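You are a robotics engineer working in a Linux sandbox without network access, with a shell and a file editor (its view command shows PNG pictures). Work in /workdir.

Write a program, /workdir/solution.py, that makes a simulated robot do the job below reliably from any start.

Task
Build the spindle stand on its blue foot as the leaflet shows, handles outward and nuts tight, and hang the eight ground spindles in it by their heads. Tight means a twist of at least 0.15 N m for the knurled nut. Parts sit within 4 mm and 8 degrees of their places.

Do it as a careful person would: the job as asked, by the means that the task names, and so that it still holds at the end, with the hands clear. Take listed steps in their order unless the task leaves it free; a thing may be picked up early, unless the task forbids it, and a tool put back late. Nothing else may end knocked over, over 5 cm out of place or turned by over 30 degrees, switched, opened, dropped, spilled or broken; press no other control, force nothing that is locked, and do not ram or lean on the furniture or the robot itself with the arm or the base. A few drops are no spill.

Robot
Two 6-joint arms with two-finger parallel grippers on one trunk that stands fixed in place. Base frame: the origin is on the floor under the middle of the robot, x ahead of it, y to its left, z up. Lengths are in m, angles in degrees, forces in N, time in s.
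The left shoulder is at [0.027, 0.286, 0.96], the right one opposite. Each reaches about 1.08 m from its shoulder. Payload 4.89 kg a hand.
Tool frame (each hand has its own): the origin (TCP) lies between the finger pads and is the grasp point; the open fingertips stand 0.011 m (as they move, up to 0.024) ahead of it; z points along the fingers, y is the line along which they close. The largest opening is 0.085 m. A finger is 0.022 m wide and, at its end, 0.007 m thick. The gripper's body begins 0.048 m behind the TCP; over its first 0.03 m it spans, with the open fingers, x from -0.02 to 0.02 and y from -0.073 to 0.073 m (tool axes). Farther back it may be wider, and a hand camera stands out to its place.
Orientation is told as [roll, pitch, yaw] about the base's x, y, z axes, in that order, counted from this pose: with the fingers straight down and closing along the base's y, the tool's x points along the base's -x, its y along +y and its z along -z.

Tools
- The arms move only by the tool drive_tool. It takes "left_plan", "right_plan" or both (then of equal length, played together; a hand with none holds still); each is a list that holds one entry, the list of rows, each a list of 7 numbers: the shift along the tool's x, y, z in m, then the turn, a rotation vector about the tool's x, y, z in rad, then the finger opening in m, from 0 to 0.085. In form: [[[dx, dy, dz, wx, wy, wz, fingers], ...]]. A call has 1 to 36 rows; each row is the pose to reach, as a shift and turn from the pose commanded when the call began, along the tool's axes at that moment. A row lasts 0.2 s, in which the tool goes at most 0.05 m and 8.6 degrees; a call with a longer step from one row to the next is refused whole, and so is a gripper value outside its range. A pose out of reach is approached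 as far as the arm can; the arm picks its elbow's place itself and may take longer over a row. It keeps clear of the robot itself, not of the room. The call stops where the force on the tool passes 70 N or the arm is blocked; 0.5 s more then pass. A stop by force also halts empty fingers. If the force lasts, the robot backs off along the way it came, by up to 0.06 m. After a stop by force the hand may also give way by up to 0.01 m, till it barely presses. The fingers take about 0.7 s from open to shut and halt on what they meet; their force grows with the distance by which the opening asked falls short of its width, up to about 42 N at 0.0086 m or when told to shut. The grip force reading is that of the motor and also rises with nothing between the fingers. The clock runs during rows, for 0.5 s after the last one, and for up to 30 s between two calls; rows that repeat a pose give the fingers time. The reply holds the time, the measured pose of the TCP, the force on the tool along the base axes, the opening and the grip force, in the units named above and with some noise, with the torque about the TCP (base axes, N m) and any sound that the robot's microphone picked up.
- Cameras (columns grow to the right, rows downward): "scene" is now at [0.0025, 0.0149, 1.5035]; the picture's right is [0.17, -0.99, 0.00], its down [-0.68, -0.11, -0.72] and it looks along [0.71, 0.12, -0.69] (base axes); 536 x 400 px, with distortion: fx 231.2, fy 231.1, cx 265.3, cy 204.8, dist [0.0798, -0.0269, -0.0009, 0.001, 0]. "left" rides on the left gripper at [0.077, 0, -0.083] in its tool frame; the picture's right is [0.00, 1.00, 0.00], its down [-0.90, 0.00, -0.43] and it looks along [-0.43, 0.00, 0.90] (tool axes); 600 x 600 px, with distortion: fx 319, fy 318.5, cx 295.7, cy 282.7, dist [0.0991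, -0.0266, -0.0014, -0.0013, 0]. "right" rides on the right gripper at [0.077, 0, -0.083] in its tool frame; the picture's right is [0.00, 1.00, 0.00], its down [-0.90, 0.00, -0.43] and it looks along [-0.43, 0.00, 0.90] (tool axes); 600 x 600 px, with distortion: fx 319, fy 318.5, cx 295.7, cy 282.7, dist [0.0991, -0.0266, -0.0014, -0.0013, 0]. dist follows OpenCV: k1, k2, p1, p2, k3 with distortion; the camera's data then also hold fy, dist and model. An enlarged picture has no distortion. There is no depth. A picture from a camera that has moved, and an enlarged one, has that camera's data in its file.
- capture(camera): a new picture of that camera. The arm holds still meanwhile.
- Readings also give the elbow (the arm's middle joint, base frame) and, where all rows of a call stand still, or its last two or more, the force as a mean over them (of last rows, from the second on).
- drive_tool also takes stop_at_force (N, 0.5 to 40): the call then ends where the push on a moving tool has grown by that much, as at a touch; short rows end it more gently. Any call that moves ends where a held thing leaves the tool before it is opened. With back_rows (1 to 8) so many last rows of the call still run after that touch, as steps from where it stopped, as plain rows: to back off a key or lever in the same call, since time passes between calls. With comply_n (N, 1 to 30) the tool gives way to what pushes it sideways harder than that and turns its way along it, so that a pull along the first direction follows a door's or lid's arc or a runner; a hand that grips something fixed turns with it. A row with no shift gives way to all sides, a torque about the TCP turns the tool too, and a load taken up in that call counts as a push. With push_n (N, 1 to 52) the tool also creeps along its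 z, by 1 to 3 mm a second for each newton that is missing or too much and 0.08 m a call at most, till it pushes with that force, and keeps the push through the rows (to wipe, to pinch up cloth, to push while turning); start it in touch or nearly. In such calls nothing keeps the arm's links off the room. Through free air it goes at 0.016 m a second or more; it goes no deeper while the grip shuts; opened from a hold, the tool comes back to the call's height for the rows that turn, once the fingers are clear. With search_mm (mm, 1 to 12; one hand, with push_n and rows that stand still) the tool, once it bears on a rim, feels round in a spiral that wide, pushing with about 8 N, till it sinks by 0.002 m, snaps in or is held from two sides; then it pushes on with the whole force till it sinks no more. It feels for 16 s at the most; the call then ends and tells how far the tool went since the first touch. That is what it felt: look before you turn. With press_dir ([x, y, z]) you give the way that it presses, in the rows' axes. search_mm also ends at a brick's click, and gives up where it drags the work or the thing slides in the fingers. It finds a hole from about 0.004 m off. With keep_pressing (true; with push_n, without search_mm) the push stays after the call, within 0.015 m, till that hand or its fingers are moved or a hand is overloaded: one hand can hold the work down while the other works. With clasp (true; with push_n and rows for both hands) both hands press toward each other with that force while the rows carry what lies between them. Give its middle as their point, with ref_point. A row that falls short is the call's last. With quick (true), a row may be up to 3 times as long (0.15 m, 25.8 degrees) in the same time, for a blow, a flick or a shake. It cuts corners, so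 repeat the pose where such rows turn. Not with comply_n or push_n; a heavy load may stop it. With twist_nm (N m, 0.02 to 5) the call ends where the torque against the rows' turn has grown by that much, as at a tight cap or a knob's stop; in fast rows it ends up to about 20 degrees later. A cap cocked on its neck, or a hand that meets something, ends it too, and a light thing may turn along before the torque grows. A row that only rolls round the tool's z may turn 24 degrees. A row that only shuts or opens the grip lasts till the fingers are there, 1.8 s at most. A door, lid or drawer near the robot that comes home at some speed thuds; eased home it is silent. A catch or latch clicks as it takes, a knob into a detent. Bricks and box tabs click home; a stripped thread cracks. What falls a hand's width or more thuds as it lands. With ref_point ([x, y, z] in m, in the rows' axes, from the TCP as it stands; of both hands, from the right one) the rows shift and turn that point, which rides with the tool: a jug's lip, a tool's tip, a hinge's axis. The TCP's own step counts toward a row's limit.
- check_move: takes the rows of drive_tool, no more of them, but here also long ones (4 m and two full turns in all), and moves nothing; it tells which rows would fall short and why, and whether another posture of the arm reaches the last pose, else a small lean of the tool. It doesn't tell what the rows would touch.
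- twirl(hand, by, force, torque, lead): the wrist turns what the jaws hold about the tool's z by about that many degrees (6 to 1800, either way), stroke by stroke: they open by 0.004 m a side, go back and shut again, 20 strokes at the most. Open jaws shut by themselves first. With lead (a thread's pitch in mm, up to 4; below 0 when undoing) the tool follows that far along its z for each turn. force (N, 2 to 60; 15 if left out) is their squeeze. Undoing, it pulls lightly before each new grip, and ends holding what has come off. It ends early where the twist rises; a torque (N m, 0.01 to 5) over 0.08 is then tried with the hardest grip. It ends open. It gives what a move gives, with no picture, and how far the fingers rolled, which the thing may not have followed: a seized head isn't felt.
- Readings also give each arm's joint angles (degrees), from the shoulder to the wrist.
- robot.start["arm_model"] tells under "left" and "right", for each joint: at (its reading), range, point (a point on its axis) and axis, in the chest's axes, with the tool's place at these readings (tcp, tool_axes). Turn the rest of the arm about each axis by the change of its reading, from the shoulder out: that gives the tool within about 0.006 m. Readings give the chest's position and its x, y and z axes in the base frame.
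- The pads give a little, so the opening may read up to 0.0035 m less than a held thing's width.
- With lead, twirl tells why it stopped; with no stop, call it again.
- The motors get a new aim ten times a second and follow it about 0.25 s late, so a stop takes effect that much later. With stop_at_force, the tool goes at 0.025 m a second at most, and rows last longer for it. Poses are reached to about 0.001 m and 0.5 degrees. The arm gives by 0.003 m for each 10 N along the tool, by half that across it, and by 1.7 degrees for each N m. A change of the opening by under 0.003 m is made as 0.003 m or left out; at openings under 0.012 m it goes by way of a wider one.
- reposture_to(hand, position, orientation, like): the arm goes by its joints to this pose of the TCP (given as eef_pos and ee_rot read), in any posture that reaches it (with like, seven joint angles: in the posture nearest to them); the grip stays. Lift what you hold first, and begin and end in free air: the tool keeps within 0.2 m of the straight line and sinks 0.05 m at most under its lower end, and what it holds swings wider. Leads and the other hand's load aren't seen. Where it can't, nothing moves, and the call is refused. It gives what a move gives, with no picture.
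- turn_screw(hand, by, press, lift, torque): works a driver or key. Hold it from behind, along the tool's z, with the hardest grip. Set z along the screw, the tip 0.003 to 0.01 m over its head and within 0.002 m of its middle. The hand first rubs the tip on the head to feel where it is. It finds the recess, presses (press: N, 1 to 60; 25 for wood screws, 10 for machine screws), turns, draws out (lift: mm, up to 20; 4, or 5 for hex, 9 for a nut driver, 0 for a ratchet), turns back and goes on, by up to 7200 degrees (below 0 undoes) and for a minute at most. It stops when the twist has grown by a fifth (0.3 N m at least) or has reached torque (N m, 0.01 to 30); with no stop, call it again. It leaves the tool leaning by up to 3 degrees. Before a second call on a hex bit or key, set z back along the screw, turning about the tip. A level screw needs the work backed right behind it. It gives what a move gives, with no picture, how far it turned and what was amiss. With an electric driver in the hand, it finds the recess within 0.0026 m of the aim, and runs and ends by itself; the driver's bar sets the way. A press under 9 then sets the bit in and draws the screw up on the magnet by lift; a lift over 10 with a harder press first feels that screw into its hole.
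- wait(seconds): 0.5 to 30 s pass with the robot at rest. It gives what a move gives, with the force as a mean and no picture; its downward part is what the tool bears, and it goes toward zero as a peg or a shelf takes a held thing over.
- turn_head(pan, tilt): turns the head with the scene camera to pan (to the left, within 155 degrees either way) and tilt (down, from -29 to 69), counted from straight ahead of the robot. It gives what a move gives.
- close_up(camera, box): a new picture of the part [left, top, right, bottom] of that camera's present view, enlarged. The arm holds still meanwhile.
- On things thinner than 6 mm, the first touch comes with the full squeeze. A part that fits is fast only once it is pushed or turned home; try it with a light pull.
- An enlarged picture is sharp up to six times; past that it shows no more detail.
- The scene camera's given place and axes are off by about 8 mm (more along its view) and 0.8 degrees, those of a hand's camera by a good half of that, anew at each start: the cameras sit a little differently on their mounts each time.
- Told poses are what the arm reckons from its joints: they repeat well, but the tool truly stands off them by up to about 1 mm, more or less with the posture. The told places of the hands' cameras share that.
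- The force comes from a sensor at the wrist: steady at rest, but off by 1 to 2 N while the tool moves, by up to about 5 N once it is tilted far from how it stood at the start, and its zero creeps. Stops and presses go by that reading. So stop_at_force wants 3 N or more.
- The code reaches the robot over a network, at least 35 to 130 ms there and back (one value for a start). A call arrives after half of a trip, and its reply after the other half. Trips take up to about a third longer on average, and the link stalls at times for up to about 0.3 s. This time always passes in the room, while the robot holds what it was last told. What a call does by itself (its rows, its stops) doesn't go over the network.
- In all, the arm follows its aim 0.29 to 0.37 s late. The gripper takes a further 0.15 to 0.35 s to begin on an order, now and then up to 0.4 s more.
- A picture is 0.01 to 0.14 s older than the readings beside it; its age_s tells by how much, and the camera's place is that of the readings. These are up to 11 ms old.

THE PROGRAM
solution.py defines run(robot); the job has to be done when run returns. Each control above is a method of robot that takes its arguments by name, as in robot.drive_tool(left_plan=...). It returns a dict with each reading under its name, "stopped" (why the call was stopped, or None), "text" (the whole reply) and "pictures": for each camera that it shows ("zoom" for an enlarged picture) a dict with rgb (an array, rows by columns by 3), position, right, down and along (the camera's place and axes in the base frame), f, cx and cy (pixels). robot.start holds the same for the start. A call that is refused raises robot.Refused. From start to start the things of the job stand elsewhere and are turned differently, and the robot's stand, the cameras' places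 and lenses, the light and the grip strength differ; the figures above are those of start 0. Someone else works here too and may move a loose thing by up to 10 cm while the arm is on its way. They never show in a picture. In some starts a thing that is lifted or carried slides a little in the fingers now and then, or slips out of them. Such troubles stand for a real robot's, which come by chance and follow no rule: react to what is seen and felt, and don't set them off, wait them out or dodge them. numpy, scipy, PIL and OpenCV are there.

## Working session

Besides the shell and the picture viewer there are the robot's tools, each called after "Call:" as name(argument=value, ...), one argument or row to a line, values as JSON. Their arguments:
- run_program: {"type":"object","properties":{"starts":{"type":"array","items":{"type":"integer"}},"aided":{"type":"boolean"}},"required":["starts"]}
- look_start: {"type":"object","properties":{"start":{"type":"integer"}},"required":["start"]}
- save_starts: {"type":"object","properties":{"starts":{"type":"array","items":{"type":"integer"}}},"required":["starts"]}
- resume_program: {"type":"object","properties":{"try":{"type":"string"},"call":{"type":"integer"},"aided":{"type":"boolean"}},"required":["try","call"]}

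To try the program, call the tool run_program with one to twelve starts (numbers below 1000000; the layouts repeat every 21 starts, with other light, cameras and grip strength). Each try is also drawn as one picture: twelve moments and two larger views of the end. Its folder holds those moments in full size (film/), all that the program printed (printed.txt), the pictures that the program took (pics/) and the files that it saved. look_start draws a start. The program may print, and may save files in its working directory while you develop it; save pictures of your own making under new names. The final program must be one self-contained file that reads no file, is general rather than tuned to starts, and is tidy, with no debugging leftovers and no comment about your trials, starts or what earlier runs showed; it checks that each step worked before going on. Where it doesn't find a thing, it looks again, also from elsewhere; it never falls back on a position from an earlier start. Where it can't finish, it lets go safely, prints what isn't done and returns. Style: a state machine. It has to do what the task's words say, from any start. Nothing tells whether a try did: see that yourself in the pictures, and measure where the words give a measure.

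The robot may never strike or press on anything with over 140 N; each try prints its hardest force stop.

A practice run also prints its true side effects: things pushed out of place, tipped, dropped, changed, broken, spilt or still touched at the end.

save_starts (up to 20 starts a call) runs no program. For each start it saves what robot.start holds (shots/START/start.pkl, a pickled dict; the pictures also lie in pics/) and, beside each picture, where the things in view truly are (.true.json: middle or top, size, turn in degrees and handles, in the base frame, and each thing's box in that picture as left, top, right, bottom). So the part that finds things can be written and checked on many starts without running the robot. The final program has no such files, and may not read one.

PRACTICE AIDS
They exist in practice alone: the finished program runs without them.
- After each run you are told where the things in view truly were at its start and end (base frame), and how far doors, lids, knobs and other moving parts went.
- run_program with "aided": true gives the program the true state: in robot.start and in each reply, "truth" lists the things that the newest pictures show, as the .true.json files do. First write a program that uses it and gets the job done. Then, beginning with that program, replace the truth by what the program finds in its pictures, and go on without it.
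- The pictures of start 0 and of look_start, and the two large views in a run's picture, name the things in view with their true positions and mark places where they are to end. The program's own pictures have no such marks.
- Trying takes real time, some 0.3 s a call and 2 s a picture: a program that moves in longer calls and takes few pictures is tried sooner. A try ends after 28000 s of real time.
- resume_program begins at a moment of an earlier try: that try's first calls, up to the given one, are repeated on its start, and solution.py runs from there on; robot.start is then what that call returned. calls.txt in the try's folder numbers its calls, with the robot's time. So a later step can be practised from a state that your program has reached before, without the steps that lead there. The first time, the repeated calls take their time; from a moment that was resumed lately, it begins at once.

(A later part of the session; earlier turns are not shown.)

Call:
run_program(
  starts=[63,64,65,66,67,68,69,70,71,72,73,74],
  aided=true,
)

```text
start 63: the program ran to its end; ended at 1291 s after 725 calls; force stops 0; side effects: none; picture: runs/029_start63/film.png
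truly, at the start (base frame, m): stand foot middle [0.812, 0.118, 0.757], turned -110.0 degrees; hole plate middle [0.883, 0.45, 0.775], turned -84.0 degrees; lifting handle middle [0.703, 0.542, 0.754], turned -136.0 degrees; lifting handle middle [0.737, 0.363, 0.754], turned -84.0 degrees; stand leg middle [0.77, -0.094, 0.83], turned -89.0 degrees; stand leg middle [0.772, -0.154, 0.83], turned -89.0 degrees; stand leg middle [0.773, -0.214, 0.83], turned -89.0 degrees; stand leg middle [0.775, -0.274, 0.83], turned -89.0 degrees; ground spindle middle [0.89, -0.069, 0.772], turned -89.0 degrees; ground spindle middle [0.89, -0.101, 0.772], turned -89.0 degrees; ground spindle middle [0.891, -0.133, 0.772], turned -89.0 degrees; ground spindle middle [0.892, -0.165, 0.772], turned -89.0 degrees; ground spindle middle [0.893, -0.197, 0.772], turned -89.0 degrees; ground spindle middle [0.893, -0.229, 0.772], turned -89.0 degrees; ground spindle middle [0.894, -0.261, 0.772], turned -89.0 degrees; ground spindle middle [0.895, -0.293, 0.772], turned -89.0 degrees
truly, at the end (base frame, m): stand foot middle [0.744, 0.128, 0.757], turned -90.0 degrees; hole plate middle [0.744, 0.128, 0.877], turned -90.0 degrees; lifting handle middle [0.745, 0.019, 0.884], turned -90.0 degrees; lifting handle middle [0.745, 0.239, 0.884], turned 90.0 degrees; stand leg middle [0.794, 0.223, 0.824], turned 180.0 degrees; stand leg middle [0.794, 0.033, 0.824], turned 0.0 degrees; stand leg middle [0.694, 0.223, 0.824], turned 180.0 degrees; stand leg middle [0.694, 0.034, 0.824], turned -90.0 degrees; ground spindle middle [0.89, -0.069, 0.772], turned -89.0 degrees; ground spindle middle [0.891, -0.101, 0.772], turned -89.0 degrees; ground spindle middle [0.891, -0.133, 0.772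], turned -89.0 degrees; ground spindle middle [0.892, -0.165, 0.772], turned -89.0 degrees; ground spindle middle [0.893, -0.197, 0.772], turned -89.0 degrees; ground spindle middle [0.893, -0.229, 0.772], turned -89.0 degrees; ground spindle middle [0.894, -0.261, 0.772], turned -89.0 degrees; ground spindle middle [0.895, -0.293, 0.772], turned -89.0 degrees
#141 SEAT_LEG: the leg would not enter its socket
#209 SEAT_LEG: the leg would not enter its socket
#273 SEAT_LEG: injected drop
#389 SEAT_LEG: injected drop
#545 SEAT_PLATE: injected drop
#573 FETCH_PLATE: the fingers could not take hold
#638 SEAT_HANDLE: injected drop
RESULT [0, 1, 2, 3] True [-1, 1] [] []

start 64: the program ran to its end; ended at 693 s after 429 calls; force stops 0; side effects: none; picture: runs/029_start64/film.png
truly, at the start (base frame, m): stand foot middle [0.782, 0.113, 0.757], turned 154.0 degrees; hole plate middle [0.846, 0.438, 0.775], turned -86.0 degrees; lifting handle middle [0.637, 0.563, 0.754], turned -140.0 degrees; lifting handle middle [0.714, 0.402, 0.754], turned -82.0 degrees; stand leg middle [0.715, -0.09, 0.83], turned -90.0 degrees; stand leg middle [0.715, -0.15, 0.83], turned -90.0 degrees; stand leg middle [0.715, -0.21, 0.83], turned -90.0 degrees; stand leg middle [0.715, -0.27, 0.83], turned -90.0 degrees; ground spindle middle [0.835, -0.068, 0.772], turned -90.0 degrees; ground spindle middle [0.835, -0.1, 0.772], turned -90.0 degrees; ground spindle middle [0.835, -0.132, 0.772], turned -90.0 degrees; ground spindle middle [0.835, -0.164, 0.772], turned -90.0 degrees; ground spindle middle [0.835, -0.196, 0.772], turned -90.0 degrees; ground spindle middle [0.835, -0.228, 0.772], turned -90.0 degrees; ground spindle middle [0.835, -0.26, 0.772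], turned -90.0 degrees; ground spindle middle [0.835, -0.292, 0.772], turned -90.0 degrees
truly, at the end (base frame, m): stand foot middle [0.714, 0.126, 0.757], turned 90.0 degrees; hole plate middle [0.737, 0.364, 0.766], turned -85.0 degrees; lifting handle middle [0.636, 0.563, 0.754], turned -140.0 degrees; lifting handle middle [0.713, 0.402, 0.754], turned -82.0 degrees; stand leg middle [0.764, 0.221, 0.824], turned 0.0 degrees; stand leg middle [0.763, 0.031, 0.824], turned 0.0 degrees; stand leg middle [0.664, 0.221, 0.824], turned 90.0 degrees; stand leg middle [0.663, 0.031, 0.824], turned -90.0 degrees; ground spindle middle [0.835, -0.068, 0.772], turned -90.0 degrees; ground spindle middle [0.835, -0.1, 0.772], turned -90.0 degrees; ground spindle middle [0.835, -0.132, 0.772], turned -90.0 degrees; ground spindle middle [0.835, -0.164, 0.772], turned -90.0 degrees; ground spindle middle [0.835, -0.196, 0.772], turned -90.0 degrees; ground spindle middle [0.835, -0.228, 0.772], turned -90.0 degrees; ground spindle middle [0.835, -0.26, 0.772], turned -90.0 degrees; ground spindle middle [0.835, -0.292, 0.772], turned -90.0 degrees
#132 SEAT_LEG: the left arm was stopped: stopped in row 20 (left hand): the held thing left the tool; the commanded
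#292 SEAT_PLATE: injected drop
#313 FETCH_PLATE: there is no way to take hold of the plate
#332 FETCH_PLATE: there is no way to take hold of the plate
#351 FETCH_PLATE: there is no way to take hold of the plate
#370 FETCH_PLATE: there is no way to take hold of the plate
#389 FETCH_PLATE: there is no way to take hold of the plate
#408 FETCH_PLATE: there is no way to take hold of the plate
#427 FETCH_PLATE: there is no way to take hold of the plate
#427 Not done: 1 x plate, 2 x handle, 4 x nut
RESULT [0, 1, 2, 3] False [] [] []

start 65: the program ran to its end; ended at 1517 s after 925 calls; force stops 0; side effects: done spindle on the floor; picture: runs/029_start65/film.png
truly, at the start (base frame, m): stand foot middle [0.805, 0.167, 0.757], turned 117.0 degrees; hole plate middle [0.881, 0.471, 0.775], turned -90.0 degrees; lifting handle middle [0.695, 0.621, 0.753], turned 175.0 degrees; lifting handle middle [0.726, 0.401, 0.754], turned -90.0 degrees; stand leg middle [0.794, -0.057, 0.83], turned -93.0 degrees; stand leg middle [0.792, -0.116, 0.83], turned -93.0 degrees; stand leg middle [0.789, -0.176, 0.83], turned -93.0 degrees; stand leg middle [0.786, -0.236, 0.83], turned -93.0 degrees; ground spindle middle [0.915, -0.04, 0.772], turned -93.0 degrees; ground spindle middle [0.914, -0.072, 0.772], turned -93.0 degrees; ground spindle middle [0.912, -0.104, 0.772], turned -93.0 degrees; ground spindle middle [0.911, -0.136, 0.772], turned -93.0 degrees; ground spindle middle [0.909, -0.168, 0.772], turned -93.0 degrees; ground spindle middle [0.908, -0.2, 0.772], turned -93.0 degrees; ground spindle middle [0.906, -0.232, 0.772], turned -93.0 degrees; ground spindle middle [0.905, -0.264, 0.772], turned -93.0 degrees
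truly, at the end (base frame, m): stand foot middle [0.74, 0.166, 0.757], turned 90.0 degrees; hole plate middle [0.741, 0.166, 0.877], turned -90.0 degrees; lifting handle middle [0.741, 0.276, 0.884], turned 90.0 degrees; lifting handle middle [0.742, 0.054, 0.884], turned -90.0 degrees; stand leg middle [0.79, 0.261, 0.824], turned 0.0 degrees; stand leg middle [0.69, 0.261, 0.824], turned 0.0 degrees; stand leg middle [0.691, 0.071, 0.824], turned -90.0 degrees; ground spindle middle [0.763, 0.22, 0.836], turned -149.0 degrees; ground spindle middle [0.763, 0.184, 0.836], turned -37.0 degrees; ground spindle middle [0.763, 0.147, 0.836], turned 20.0 degrees; ground spindle middle [0.763, 0.112, 0.836], turned -19.0 degrees; ground spindle middle [0.551, 0.049, 0.005], turned 38.0 degrees; ground spindle middle [0.719, 0.219, 0.836], turned -1.0 degrees; ground spindle middle [0.719, 0.184, 0.836], turned -3.0 degrees; ground spindle middle [0.719, 0.147, 0.836], turned -1.0 degrees; knurled nut middle [0.682, -0.027, 0.751], turned 80.0 degrees
#281 FETCH_SPINDLE: injected drop
#357 HANG_SPINDLE: injected drop
#484 PASS_SPINDLE: injected drop
#582 HANG_SPINDLE: injected drop
#623 PICK_UP_SPINDLE: there is no way to take hold of the spindle
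#780 PICK_UP_SPINDLE: the fingers could not take hold
#831 PICK_UP_SPINDLE: the fingers could not take hold
#879 PICK_UP_SPINDLE: the fingers could not take hold
#925 PICK_UP_SPINDLE: the fingers could not take hold
RESULT [0, 1, 2, 3] True [-1, 1] [] [0, 1, 2, 3, 4, 5, 6]

start 66: the program ran to its end; ended at 1380 s after 801 calls; force stops 0; side effects: rack leg on the floor; picture: runs/029_start66/film.png
truly, at the start (base frame, m): stand foot middle [0.75, 0.158, 0.757], turned 154.0 degrees; hole plate middle [0.885, 0.483, 0.775], turned -92.0 degrees; lifting handle middle [0.71, 0.598, 0.754], turned 57.0 degrees; lifting handle middle [0.735, 0.383, 0.754], turned 123.0 degrees; stand leg middle [0.715, -0.04, 0.83], turned -90.0 degrees; stand leg middle [0.715, -0.1, 0.83], turned -90.0 degrees; stand leg middle [0.715, -0.16, 0.83], turned -90.0 degrees; stand leg middle [0.715, -0.22, 0.83], turned -90.0 degrees; ground spindle middle [0.835, -0.018, 0.772], turned -90.0 degrees; ground spindle middle [0.835, -0.05, 0.772], turned -90.0 degrees; ground spindle middle [0.835, -0.082, 0.772], turned -90.0 degrees; ground spindle middle [0.835, -0.114, 0.772], turned -90.0 degrees; ground spindle middle [0.835, -0.146, 0.772], turned -90.0 degrees; ground spindle middle [0.835, -0.178, 0.772], turned -90.0 degrees; ground spindle middle [0.835, -0.21, 0.772], turned -90.0 degrees; ground spindle middle [0.835, -0.242, 0.772], turned -90.0 degrees
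truly, at the end (base frame, m): stand foot middle [0.706, 0.172, 0.757], turned 90.0 degrees; hole plate middle [0.885, 0.483, 0.775], turned -92.0 degrees; lifting handle middle [0.71, 0.598, 0.754], turned 57.0 degrees; lifting handle middle [0.735, 0.383, 0.754], turned 123.0 degrees; stand leg middle [0.756, 0.267, 0.824], turned 90.0 degrees; stand leg middle [0.757, 0.077, 0.824], turned 0.0 degrees; stand leg middle [0.656, 0.267, 0.824], turned 0.0 degrees; stand leg middle [0.416, 0.146, 0.006], turned -134.0 degrees; ground spindle middle [0.835, -0.018, 0.772], turned -90.0 degrees; ground spindle middle [0.835, -0.05, 0.772], turned -90.0 degrees; ground spindle middle [0.835, -0.082, 0.772], turned -90.0 degrees; ground spindle middle [0.835, -0.114, 0.772], turned -90.0 degrees; ground spindle middle [0.835, -0.146, 0.772], turned -90.0 degrees; ground spindle middle [0.835, -0.178, 0.772], turned -90.0 degrees; ground spindle middle [0.835, -0.21, 0.772], turned -90.0 degrees; ground spindle middle [0.835, -0.242, 0.772], turned -90.0 degrees
#85 SEAT_LEG: injected drop
#267 SEAT_LEG: injected drop
#338 PICK_UP_LEG: there is no way to take hold of the leg
#409 PICK_UP_LEG: there is no way to take hold of the leg
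#480 PICK_UP_LEG: there is no way to take hold of the leg
#562 FETCH_LEG: no leg was found
#630 PICK_UP_LEG: there is no way to take hold of the leg
#701 PICK_UP_LEG: there is no way to take hold of the leg
#798 PICK_UP_LEG: there is no way to take hold of the leg
#798 Not done: 1 x leg, 1 x plate, 2 x handle
RESULT [0, 1, 2] False [] [] []

start 67: the program ran to its end; ended at 524 s after 343 calls; force stops 0; side effects: none; picture: runs/029_start67/film.png
truly, at the start (base frame, m): stand foot middle [0.828, 0.169, 0.757], turned 28.0 degrees; hole plate middle [0.957, 0.514, 0.775], turned -89.0 degrees; lifting handle middle [0.777, 0.53, 0.754], turned -90.0 degrees; lifting handle middle [0.804, 0.44, 0.754], turned -89.0 degrees; stand leg middle [0.779, -0.046, 0.83], turned -98.0 degrees; stand leg middle [0.77, -0.105, 0.83], turned -98.0 degrees; stand leg middle [0.761, -0.165, 0.83], turned -98.0 degrees; stand leg middle [0.752, -0.224, 0.83], turned -98.0 degrees; ground spindle middle [0.9, -0.042, 0.772], turned -98.0 degrees; ground spindle middle [0.896, -0.073, 0.772], turned -98.0 degrees; ground spindle middle [0.891, -0.105, 0.772], turned -98.0 degrees; ground spindle middle [0.886, -0.137, 0.772], turned -98.0 degrees; ground spindle middle [0.882, -0.168, 0.772], turned -98.0 degrees; ground spindle middle [0.877, -0.2, 0.772], turned -98.0 degrees; ground spindle middle [0.872, -0.232, 0.772], turned -98.0 degrees; ground spindle middle [0.868, -0.263, 0.772], turned -98.0 degrees
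truly, at the end (base frame, m): stand foot middle [0.745, 0.185, 0.757], turned 88.0 degrees; hole plate middle [0.912, 0.288, 0.749], turned -93.0 degrees; lifting handle middle [0.777, 0.53, 0.754], turned -90.0 degrees; lifting handle middle [0.764, 0.445, 0.754], turned -89.0 degrees; stand leg middle [0.798, 0.278, 0.824], turned -2.0 degrees; stand leg middle [0.791, 0.088, 0.824], turned -2.0 degrees; stand leg middle [0.699, 0.282, 0.824], turned -2.0 degrees; stand leg middle [0.691, 0.093, 0.824], turned -92.0 degrees; ground spindle middle [0.9, -0.042, 0.772], turned -98.0 degrees; ground spindle middle [0.896, -0.073, 0.772], turned -98.0 degrees; ground spindle middle [0.891, -0.105, 0.772], turned -98.0 degrees; ground spindle middle [0.886, -0.137, 0.772], turned -98.0 degrees; ground spindle middle [0.882, -0.168, 0.772], turned -98.0 degrees; ground spindle middle [0.877, -0.2, 0.772], turned -98.0 degrees; ground spindle middle [0.872, -0.232, 0.772], turned -98.0 degrees; ground spindle middle [0.867, -0.263, 0.772], turned -98.0 degrees
#206 SEAT_PLATE: injected drop
#227 FETCH_PLATE: there is no way to take hold of the plate
#246 FETCH_PLATE: there is no way to take hold of the plate
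#265 FETCH_PLATE: there is no way to take hold of the plate
#284 FETCH_PLATE: there is no way to take hold of the plate
#303 FETCH_PLATE: there is no way to take hold of the plate
#322 FETCH_PLATE: there is no way to take hold of the plate
#341 FETCH_PLATE: there is no way to take hold of the plate
#341 Not done: 1 x plate, 2 x handle, 4 x nut
RESULT [0, 1, 2, 3] False [] [] []

start 68: the program ran to its end; ended at 1431 s after 864 calls; force stops 0; side effects: none; picture: runs/029_start68/film.png
truly, at the start (base frame, m): stand foot middle [0.824, 0.244, 0.757], turned 16.0 degrees; hole plate middle [0.894, 0.516, 0.775], turned -94.0 degrees; lifting handle middle [0.667, 0.63, 0.753], turned -6.0 degrees; lifting handle middle [0.787, 0.509, 0.754], turned 177.0 degrees; stand leg middle [0.765, 0.01, 0.83], turned -90.0 degrees; stand leg middle [0.765, -0.05, 0.83], turned -90.0 degrees; stand leg middle [0.765, -0.11, 0.83], turned -90.0 degrees; stand leg middle [0.765, -0.17, 0.83], turned -90.0 degrees; ground spindle middle [0.885, 0.032, 0.772], turned -90.0 degrees; ground spindle middle [0.885, 0.0, 0.772], turned -90.0 degrees; ground spindle middle [0.885, -0.032, 0.772], turned -90.0 degrees; ground spindle middle [0.885, -0.064, 0.772], turned -90.0 degrees; ground spindle middle [0.885, -0.096, 0.772], turned -90.0 degrees; ground spindle middle [0.885, -0.128, 0.772], turned -90.0 degrees; ground spindle middle [0.885, -0.16, 0.772], turned -90.0 degrees; ground spindle middle [0.885, -0.192, 0.772], turned -90.0 degrees
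truly, at the end (base frame, m): stand foot middle [0.74, 0.221, 0.757], turned 90.0 degrees; hole plate middle [0.74, 0.22, 0.877], turned -90.0 degrees; lifting handle middle [0.74, 0.331, 0.884], turned 90.0 degrees; lifting handle middle [0.74, 0.111, 0.884], turned -90.0 degrees; stand leg middle [0.791, 0.316, 0.824], turned 0.0 degrees; stand leg middle [0.79, 0.126, 0.824], turned 0.0 degrees; stand leg middle [0.691, 0.316, 0.824], turned 90.0 degrees; stand leg middle [0.69, 0.126, 0.824], turned -90.0 degrees; ground spindle middle [0.762, 0.273, 0.836], turned 152.0 degrees; ground spindle middle [0.762, 0.238, 0.836], turned 129.0 degrees; ground spindle middle [0.762, 0.202, 0.836], turned 41.0 degrees; ground spindle middle [0.762, 0.166, 0.836], turned 15.0 degrees; ground spindle middle [0.718, 0.274, 0.836], turned 0.0 degrees; ground spindle middle [0.719, 0.237, 0.836], turned -86.0 degrees; ground spindle middle [0.718, 0.201, 0.836], turned -10.0 degrees; ground spindle middle [0.718, 0.166, 0.836], turned 36.0 degrees
#144 SEAT_LEG: the leg has left the hand
#384 PASS_SPINDLE: injected drop
#499 HANG_SPINDLE: injected drop
#600 PASS_SPINDLE: injected drop
#734 HANG_SPINDLE: injected drop
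RESULT [0, 1, 2, 3] True [-1, 1] [] [0, 1, 2, 3, 4, 5, 6, 7]

start 69: the program ran to its end; ended at 999 s after 624 calls; force stops 0; side effects: none; picture: runs/029_start69/film.png
truly, at the start (base frame, m): stand foot middle [0.696, 0.176, 0.757], turned 176.0 degrees; hole plate middle [0.787, 0.529, 0.775], turned -88.0 degrees; lifting handle middle [0.675, 0.611, 0.754], turned 36.0 degrees; lifting handle middle [0.637, 0.37, 0.752], turned 7.0 degrees; stand leg middle [0.709, 0.005, 0.83], turned -92.0 degrees; stand leg middle [0.708, -0.055, 0.83], turned -92.0 degrees; stand leg middle [0.706, -0.115, 0.83], turned -92.0 degrees; stand leg middle [0.704, -0.175, 0.83], turned -92.0 degrees; ground spindle middle [0.83, 0.024, 0.772], turned -92.0 degrees; ground spindle middle [0.829, -0.008, 0.772], turned -92.0 degrees; ground spindle middle [0.828, -0.04, 0.772], turned -92.0 degrees; ground spindle middle [0.827, -0.072, 0.772], turned -92.0 degrees; ground spindle middle [0.826, -0.104, 0.772], turned -92.0 degrees; ground spindle middle [0.826, -0.136, 0.772], turned -92.0 degrees; ground spindle middle [0.825, -0.168, 0.772], turned -92.0 degrees; ground spindle middle [0.824, -0.2, 0.772], turned -92.0 degrees
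truly, at the end (base frame, m): stand foot middle [0.707, 0.193, 0.757], turned 90.0 degrees; hole plate middle [0.707, 0.192, 0.877], turned -90.0 degrees; lifting handle middle [0.708, 0.082, 0.884], turned -90.0 degrees; lifting handle middle [0.707, 0.303, 0.884], turned 90.0 degrees; stand leg middle [0.756, 0.289, 0.824], turned 0.0 degrees; stand leg middle [0.757, 0.099, 0.824], turned 0.0 degrees; stand leg middle [0.656, 0.288, 0.824], turned 0.0 degrees; stand leg middle [0.657, 0.098, 0.824], turned -180.0 degrees; ground spindle middle [0.83, 0.024, 0.772], turned -92.0 degrees; ground spindle middle [0.829, -0.008, 0.772], turned -92.0 degrees; ground spindle middle [0.828, -0.04, 0.772], turned -92.0 degrees; ground spindle middle [0.827, -0.072, 0.772], turned -92.0 degrees; ground spindle middle [0.827, -0.104, 0.772], turned -92.0 degrees; ground spindle middle [0.826, -0.136, 0.772], turned -92.0 degrees; ground spindle middle [0.825, -0.168, 0.772], turned -92.0 degrees; ground spindle middle [0.824, -0.2, 0.772], turned -92.0 degrees
#120 FETCH_LEG: injected drop
#207 SEAT_LEG: injected drop
#408 FETCH_PLATE: injected drop
#426 RECOVER: the stand was not found
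#442 RECOVER: the stand was not found
#458 RECOVER: the stand was not found
#474 RECOVER: the stand was not found
#544 SEAT_HANDLE: injected drop
RESULT [0, 1, 2, 3] True [-1, 1] [] []

start 70: the program ran to its end; ended at 532 s after 335 calls; force stops 0; side effects: none; picture: runs/029_start70/film.png
truly, at the start (base frame, m): stand foot middle [0.878, 0.189, 0.757], turned -93.0 degrees; hole plate middle [0.9, 0.506, 0.775], turned -95.0 degrees; lifting handle middle [0.738, 0.618, 0.754], turned 49.0 degrees; lifting handle middle [0.727, 0.38, 0.754], turned -16.0 degrees; stand leg middle [0.759, -0.032, 0.83], turned -83.0 degrees; stand leg middle [0.766, -0.091, 0.83], turned -83.0 degrees; stand leg middle [0.773, -0.151, 0.83], turned -83.0 degrees; stand leg middle [0.78, -0.21, 0.83], turned -83.0 degrees; ground spindle middle [0.875, 0.004, 0.772], turned -83.0 degrees; ground spindle middle [0.879, -0.027, 0.772], turned -83.0 degrees; ground spindle middle [0.883, -0.059, 0.772], turned -83.0 degrees; ground spindle middle [0.887, -0.091, 0.772], turned -83.0 degrees; ground spindle middle [0.89, -0.123, 0.772], turned -83.0 degrees; ground spindle middle [0.894, -0.155, 0.772], turned -83.0 degrees; ground spindle middle [0.898, -0.186, 0.772], turned -83.0 degrees; ground spindle middle [0.902, -0.218, 0.772], turned -83.0 degrees
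truly, at the end (base frame, m): stand foot middle [0.745, 0.18, 0.757], turned -90.0 degrees; hole plate middle [0.856, 0.318, 0.765], turned -38.0 degrees; lifting handle middle [0.738, 0.618, 0.754], turned 49.0 degrees; lifting handle middle [0.727, 0.38, 0.754], turned -16.0 degrees; stand leg middle [0.794, 0.275, 0.824], turned 0.0 degrees; stand leg middle [0.796, 0.085, 0.824], turned 1.0 degrees; stand leg middle [0.695, 0.274, 0.824], turned 1.0 degrees; stand leg middle [0.696, 0.084, 0.824], turned -90.0 degrees; ground spindle middle [0.875, 0.004, 0.772], turned -83.0 degrees; ground spindle middle [0.879, -0.027, 0.772], turned -83.0 degrees; ground spindle middle [0.883, -0.059, 0.772], turned -83.0 degrees; ground spindle middle [0.887, -0.091, 0.772], turned -83.0 degrees; ground spindle middle [0.89, -0.123, 0.772], turned -83.0 degrees; ground spindle middle [0.894, -0.154, 0.772], turned -83.0 degrees; ground spindle middle [0.898, -0.186, 0.772], turned -83.0 degrees; ground spindle middle [0.902, -0.218, 0.772], turned -83.0 degrees
#198 SEAT_PLATE: injected drop
#219 FETCH_PLATE: there is no way to take hold of the plate
#238 FETCH_PLATE: there is no way to take hold of the plate
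#257 FETCH_PLATE: there is no way to take hold of the plate
#276 FETCH_PLATE: there is no way to take hold of the plate
#295 FETCH_PLATE: there is no way to take hold of the plate
#314 FETCH_PLATE: there is no way to take hold of the plate
#333 FETCH_PLATE: there is no way to take hold of the plate
#333 Not done: 1 x plate, 2 x handle, 4 x nut
RESULT [0, 1, 2, 3] False [] [] []

start 71: the program ran to its end; ended at 630 s after 379 calls; force stops 0; side effects: none; picture: runs/029_start71/film.png
truly, at the start (base frame, m): stand foot middle [0.832, 0.227, 0.757], turned -160.0 degrees; hole plate middle [0.9, 0.572, 0.775], turned -86.0 degrees; lifting handle middle [0.716, 0.672, 0.754], turned 88.0 degrees; lifting handle middle [0.75, 0.491, 0.754], turned -86.0 degrees; stand leg middle [0.765, 0.01, 0.83], turned -90.0 degrees; stand leg middle [0.765, -0.05, 0.83], turned -90.0 degrees; stand leg middle [0.765, -0.11, 0.83], turned -90.0 degrees; stand leg middle [0.765, -0.17, 0.83], turned -90.0 degrees; ground spindle middle [0.885, 0.032, 0.772], turned -90.0 degrees; ground spindle middle [0.885, 0.0, 0.772], turned -90.0 degrees; ground spindle middle [0.885, -0.032, 0.772], turned -90.0 degrees; ground spindle middle [0.885, -0.064, 0.772], turned -90.0 degrees; ground spindle middle [0.885, -0.096, 0.772], turned -90.0 degrees; ground spindle middle [0.885, -0.128, 0.772], turned -90.0 degrees; ground spindle middle [0.885, -0.16, 0.772], turned -90.0 degrees; ground spindle middle [0.885, -0.192, 0.772], turned -90.0 degrees
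truly, at the end (base frame, m): stand foot middle [0.74, 0.237, 0.757], turned -90.0 degrees; hole plate middle [0.739, 0.237, 0.877], turned -90.0 degrees; lifting handle middle [0.741, 0.127, 0.884], turned -90.0 degrees; lifting handle middle [0.742, 0.348, 0.884], turned 90.0 degrees; stand leg middle [0.791, 0.332, 0.824], turned 0.0 degrees; stand leg middle [0.79, 0.142, 0.824], turned 0.0 degrees; stand leg middle [0.691, 0.333, 0.824], turned 0.0 degrees; stand leg middle [0.69, 0.143, 0.824], turned -90.0 degrees; ground spindle middle [0.794, -0.033, 0.755], turned 173.0 degrees; ground spindle middle [0.883, -0.009, 0.775], turned -99.0 degrees; ground spindle middle [0.885, -0.032, 0.772], turned -90.0 degrees; ground spindle middle [0.885, -0.064, 0.772], turned -90.0 degrees; ground spindle middle [0.885, -0.096, 0.772], turned -90.0 degrees; ground spindle middle [0.885, -0.128, 0.772], turned -90.0 degrees; ground spindle middle [0.885, -0.16, 0.772], turned -90.0 degrees; ground spindle middle [0.885, -0.192, 0.772], turned -90.0 degrees
#307 PASS_SPINDLE: injected drop
#370 PASS_SPINDLE: the fingers could not take hold
#377 RECOVER: there is no free way for the left arm
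#378 RECOVER: there is no free way for the left arm
#379 RECOVER: there is no free way for the left arm
#379 RECOVER: there is no free way for the left arm
#379 RECOVER: there is no free way for the left arm
#379 RECOVER: there is no free way for the left arm
#379 Not done: 8 x spindle
#379 FINISH: there is no free way for the left arm
RESULT [0, 1, 2, 3] True [-1, 1] [] []

start 72: the program ran to its end; ended at 739 s after 441 calls; force stops 0; side effects: none; picture: runs/029_start72/film.png
truly, at the start (base frame, m): stand foot middle [0.744, 0.143, 0.757], turned 6.0 degrees; hole plate middle [0.85, 0.442, 0.775], turned -86.0 degrees; lifting handle middle [0.699, 0.466, 0.754], turned 76.0 degrees; lifting handle middle [0.7, 0.361, 0.754], turned -86.0 degrees; stand leg middle [0.727, -0.079, 0.83], turned -82.0 degrees; stand leg middle [0.735, -0.138, 0.83], turned -82.0 degrees; stand leg middle [0.744, -0.197, 0.83], turned -82.0 degrees; stand leg middle [0.752, -0.257, 0.83], turned -82.0 degrees; ground spindle middle [0.843, -0.04, 0.772], turned -82.0 degrees; ground spindle middle [0.847, -0.071, 0.772], turned -82.0 degrees; ground spindle middle [0.852, -0.103, 0.772], turned -82.0 degrees; ground spindle middle [0.856, -0.135, 0.772], turned -82.0 degrees; ground spindle middle [0.861, -0.166, 0.772], turned -82.0 degrees; ground spindle middle [0.865, -0.198, 0.772], turned -82.0 degrees; ground spindle middle [0.87, -0.23, 0.772], turned -82.0 degrees; ground spindle middle [0.874, -0.261, 0.772], turned -82.0 degrees
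truly, at the end (base frame, m): stand foot middle [0.731, 0.129, 0.757], turned 90.0 degrees; hole plate middle [0.85, 0.442, 0.775], turned -86.0 degrees; lifting handle middle [0.699, 0.466, 0.754], turned 76.0 degrees; lifting handle middle [0.7, 0.361, 0.754], turned -86.0 degrees; stand leg middle [0.781, -0.008, 0.746], turned 20.0 degrees; stand leg middle [0.736, -0.138, 0.83], turned -82.0 degrees; stand leg middle [0.744, -0.197, 0.83], turned -82.0 degrees; stand leg middle [0.753, -0.257, 0.83], turned -82.0 degrees; ground spindle middle [0.843, -0.04, 0.772], turned -82.0 degrees; ground spindle middle [0.847, -0.071, 0.772], turned -82.0 degrees; ground spindle middle [0.852, -0.103, 0.772], turned -82.0 degrees; ground spindle middle [0.856, -0.135, 0.772], turned -82.0 degrees; ground spindle middle [0.861, -0.166, 0.772], turned -82.0 degrees; ground spindle middle [0.866, -0.198, 0.772], turned -82.0 degrees; ground spindle middle [0.87, -0.23, 0.772], turned -82.0 degrees; ground spindle middle [0.875, -0.262, 0.772], turned -82.0 degrees
#85 SEAT_LEG: injected drop
#138 PICK_UP_LEG: there is no way to take hold of the leg
#188 PICK_UP_LEG: there is no way to take hold of the leg
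#238 PICK_UP_LEG: there is no way to take hold of the leg
#288 PICK_UP_LEG: there is no way to take hold of the leg
#338 PICK_UP_LEG: there is no way to take hold of the leg
#388 PICK_UP_LEG: there is no way to take hold of the leg
#438 PICK_UP_LEG: there is no way to take hold of the leg
#438 Not done: 4 x leg, 1 x plate, 2 x handle
RESULT [] False [] [] []

start 73: the program ran to its end; ended at 464 s after 316 calls; force stops 0; side effects: none; picture: runs/029_start73/film.png
truly, at the start (base frame, m): stand foot middle [0.755, 0.131, 0.757], turned -87.0 degrees; hole plate middle [0.824, 0.461, 0.775], turned -88.0 degrees; lifting handle middle [0.614, 0.505, 0.754], turned 143.0 degrees; lifting handle middle [0.671, 0.351, 0.754], turned -82.0 degrees; stand leg middle [0.663, -0.093, 0.83], turned -93.0 degrees; stand leg middle [0.659, -0.153, 0.83], turned -93.0 degrees; stand leg middle [0.656, -0.213, 0.83], turned -93.0 degrees; stand leg middle [0.653, -0.273, 0.83], turned -93.0 degrees; ground spindle middle [0.784, -0.077, 0.772], turned -93.0 degrees; ground spindle middle [0.782, -0.109, 0.772], turned -93.0 degrees; ground spindle middle [0.78, -0.141, 0.772], turned -93.0 degrees; ground spindle middle [0.779, -0.173, 0.772], turned -93.0 degrees; ground spindle middle [0.777, -0.205, 0.772], turned -93.0 degrees; ground spindle middle [0.775, -0.237, 0.772], turned -93.0 degrees; ground spindle middle [0.774, -0.269, 0.772], turned -93.0 degrees; ground spindle middle [0.772, -0.301, 0.772], turned -93.0 degrees
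truly, at the end (base frame, m): stand foot middle [0.659, 0.137, 0.757], turned -90.0 degrees; hole plate middle [0.79, 0.294, 0.757], turned -84.0 degrees; lifting handle middle [0.614, 0.505, 0.754], turned 143.0 degrees; lifting handle middle [0.67, 0.351, 0.754], turned -82.0 degrees; stand leg middle [0.709, 0.233, 0.824], turned 0.0 degrees; stand leg middle [0.71, 0.042, 0.824], turned 0.0 degrees; stand leg middle [0.609, 0.232, 0.824], turned 0.0 degrees; stand leg middle [0.61, 0.042, 0.824], turned -90.0 degrees; ground spindle middle [0.784, -0.077, 0.772], turned -93.0 degrees; ground spindle middle [0.782, -0.109, 0.772], turned -93.0 degrees; ground spindle middle [0.78, -0.141, 0.772], turned -93.0 degrees; ground spindle middle [0.779, -0.173, 0.772], turned -93.0 degrees; ground spindle middle [0.777, -0.205, 0.772], turned -93.0 degrees; ground spindle middle [0.775, -0.237, 0.772], turned -93.0 degrees; ground spindle middle [0.774, -0.269, 0.772], turned -93.0 degrees; ground spindle middle [0.772, -0.301, 0.772], turned -93.0 degrees
#182 SEAT_PLATE: injected drop
#203 FETCH_PLATE: there is no way to take hold of the plate
#222 FETCH_PLATE: there is no way to take hold of the plate
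#241 FETCH_PLATE: there is no way to take hold of the plate
#260 FETCH_PLATE: there is no way to take hold of the plate
#276 RECOVER: the stand was not found
#295 FETCH_PLATE: there is no way to take hold of the plate
#314 FETCH_PLATE: there is no way to take hold of the plate
#314 Not done: 1 x plate, 2 x handle, 4 x nut
RESULT [0, 1, 2, 3] False [] [] []

start 74: the program ran to its end; ended at 1459 s after 903 calls; force stops 0; side effects: done spindle is still touched; picture: runs/029_start74/film.png
truly, at the start (base frame, m): stand foot middle [0.83, 0.255, 0.757], turned -22.0 degrees; hole plate middle [0.891, 0.575, 0.775], turned -93.0 degrees; lifting handle middle [0.728, 0.707, 0.754], turned 10.0 degrees; lifting handle middle [0.736, 0.557, 0.754], turned -33.0 degrees; stand leg middle [0.765, 0.06, 0.83], turned -90.0 degrees; stand leg middle [0.765, 0.0, 0.83], turned -90.0 degrees; stand leg middle [0.765, -0.06, 0.83], turned -90.0 degrees; stand leg middle [0.765, -0.12, 0.83], turned -90.0 degrees; ground spindle middle [0.885, 0.082, 0.772], turned -90.0 degrees; ground spindle middle [0.885, 0.05, 0.772], turned -90.0 degrees; ground spindle middle [0.885, 0.018, 0.772], turned -90.0 degrees; ground spindle middle [0.885, -0.014, 0.772], turned -90.0 degrees; ground spindle middle [0.885, -0.046, 0.772], turned -90.0 degrees; ground spindle middle [0.885, -0.078, 0.772], turned -90.0 degrees; ground spindle middle [0.885, -0.11, 0.772], turned -90.0 degrees; ground spindle middle [0.885, -0.142, 0.772], turned -90.0 degrees
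truly, at the end (base frame, m): stand foot middle [0.74, 0.278, 0.757], turned -90.0 degrees; hole plate middle [0.739, 0.278, 0.877], turned -90.0 degrees; lifting handle middle [0.741, 0.167, 0.884], turned -90.0 degrees; lifting handle middle [0.74, 0.389, 0.884], turned 91.0 degrees; stand leg middle [0.789, 0.373, 0.824], turned 0.0 degrees; stand leg middle [0.79, 0.183, 0.824], turned 0.0 degrees; stand leg middle [0.689, 0.372, 0.824], turned 0.0 degrees; stand leg middle [0.69, 0.182, 0.824], turned -90.0 degrees; ground spindle middle [0.762, 0.332, 0.836], turned 37.0 degrees; ground spindle middle [0.762, 0.26, 0.836], turned 131.0 degrees; ground spindle middle [0.761, 0.296, 0.836], turned 12.0 degrees; ground spindle middle [0.81, 0.036, 0.921], turned -171.0 degrees; ground spindle middle [0.885, -0.044, 0.772], turned -90.0 degrees; ground spindle middle [0.885, -0.076, 0.772], turned -90.0 degrees; ground spindle middle [0.885, -0.108, 0.772], turned -90.0 degrees; ground spindle middle [0.886, -0.14, 0.772], turned -90.0 degrees
#291 PASS_SPINDLE: injected drop
#373 HANG_SPINDLE: injected drop
#421 PICK_UP_SPINDLE: the fingers could not take hold
#497 PASS_SPINDLE: injected drop
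#559 HANG_SPINDLE: the stand is no longer where it was
#571 HANG_SPINDLE: the stand is no longer where it was
#664 HANG_SPINDLE: injected drop
#686 FETCH_SPINDLE: the spindle is no longer where it was
#747 PICK_UP_SPINDLE: the fingers could not take hold
#781 PASS_SPINDLE: the spindle's head is not where it should be
#903 PASS_SPINDLE: the fingers could not take hold
RESULT [0, 1, 2, 3] True [-1, 1] [] [0, 1, 2]
```

```bash
cd /workdir; awk '/^== #(8|9|1[0-9])[0-9] /{p=1} /^== #2[1-9][0-9] /{p=0} p' runs/029_start63/log.txt | cut -c1-200 | head -70
```

```text
== #81 SEAT_LEG t=143 real=154 cpu=17
#84 leg in hand -26.0 0.3215 0.1176
#86 hover [-0.3002 -0.0679  0.    ] 0.7344
#86 leg in hand -28.0 0.5549 0.0
#91 down True [-0.7416 -0.6608  4.4988] [-2.8 -1.3  2.3]
#92 touch [-0.918   0.9046 -0.0106] 0.2449 1.0
#98 down True [0.8256 0.4072 0.2281] [-1.7  4.1  1.6]
#99 touch [1.0708 0.2214 0.0016] 0.3462 1.0
#105 down True [-0.6693 -0.0368 -0.2047] [1.8 2.5 1.3]
#106 touch [-1.1304 -0.317  -0.0017] 0.5106 1.0
#112 down True [ 0.6174 -0.1651  0.0979] [-1.3  1.6  1.7]
#113 touch [ 1.7179 -0.3421  0.006 ] 0.32 1.0
#119 down True [-0.2368  0.5817 -0.168 ] [0.5 0.7 2.4]
#120 touch [-0.9961  0.2174 -0.0039] 0.3542 1.0
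#126 down True [0.4647 0.2186 0.0636] [-0.9  1.8  2.2]
#127 touch [ 0.2538 -0.0902 -0.0001] 0.4082 1.0
   [128 drive_tool] the left tool went since the first touch: [0.0, 0.0001, 0.0]
#131 down True [ 0.2371 -0.138   0.1999] [-0.2  1.7  2.3]
#132 touch [ 0.2088 -0.2175  0.0003] 0.4706 1.0
   [133 drive_tool] the left tool went since the first touch: [0.0001, 0.0002, 0.0]
#139 down True [-0.0456 -0.2241 -0.0521] [-0.6  1.7  2.3]
#140 touch [ 1.3564 -0.1023  0.0144] 0.3673 1.0
SEAT_LEG: the leg would not enter its socket
== #141 RECOVER t=243 real=296 cpu=19
#147 foot [0.7434 0.1274 0.7729] -89.8356 0.9549 0.95
== #149 SEAT_LEG t=267 real=326 cpu=20
#152 leg in hand -26.0 0.36 0.1176
#154 hover [0.4794 1.5491 0.    ] 1.0
#154 leg in hand -28.0 0.1454 0.0
#159 down True [-0.1141 -0.5973  4.4562] [-0.9  1.6  2.8]
#160 touch [ 0.1521  1.5346 -0.0052] 0.1875 1.0
#166 down True [0.334  1.0201 0.1356] [-1.4  4.7  1.9]
#167 touch [0.6421 1.0112 0.0009] 0.2245 1.0
#173 down True [-0.1012 -0.1048 -0.1009] [2.3 2.9 2.3]
#174 touch [ 0.3053 -0.2629  0.001 ] 0.4894 1.0
#180 down True [ 0.2589 -0.2625 -0.1112] [-0.2  1.9  2.1]
#181 touch [-0.1108 -0.1313 -0.0012] 0.4681 1.0
   [182 drive_tool] the left tool went since the first touch: [-0.0002, 0.0001, 0.0]
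#188 down True [0.329  0.04   0.1818] [-1.1  1.6  1.6]
#189 touch [ 0.4059 -0.1379  0.0002] 0.4468 1.0
   [190 drive_tool] the left tool went since the first touch: [0.0, 0.0, 0.0]
#196 down True [0.1229 0.5321 0.0699] [-0.3  1.5  2.3]
#197 touch [0.0514 0.342  0.0001] 0.375 1.0
   [198 drive_tool] the left tool went since the first touch: [0.0, 0.0001, -0.0001]
#201 down True [-0.0144  0.3663 -0.05  ] [-0.4  1.8  2.2]
#202 touch [-0.6445  0.1694 -0.0013] 0.5 1.0
   [203 drive_tool] the left tool went since the first touch: [0.0, 0.0002, 0.0]
#206 down True [ 0.2569 -0.0988  0.0015] [-0.7  1.4  2.3]
#207 touch [ 0.688  -0.2253  0.0013] 0.4694 1.0
   [208 drive_tool] the left tool went since the first touch: [-0.0003, 0.0001, 0.0]
SEAT_LEG: the leg would not enter its socket
== #209 RECOVER t=417 real=562 cpu=21
#213 set down [ 0.1249 -1.169  13.0712] [1.6 1.7 2.6]
#221 rack [ 0.7715 -0.1821  0.7491] 2.0 0.7113
#226 foot [0.7436 0.1298 0.7729] -89.9156 0.8757 0.975
#232   sits leg_shape [0.0186 0.0273 0.1211] 0.0833
#232   sits leg_shape [-0.0669 -0.0448 -0.6617] 0.1389
#232   sits leg_shape [0.0096 0.0451 0.4164] 0.0833
#232   sits leg_shape [-0.0233 -0.1103  1.0419] 0.1481
#232 review [] False [] [] [] []
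#232 ARMED {'side': 'left', 'rows': 12}
```

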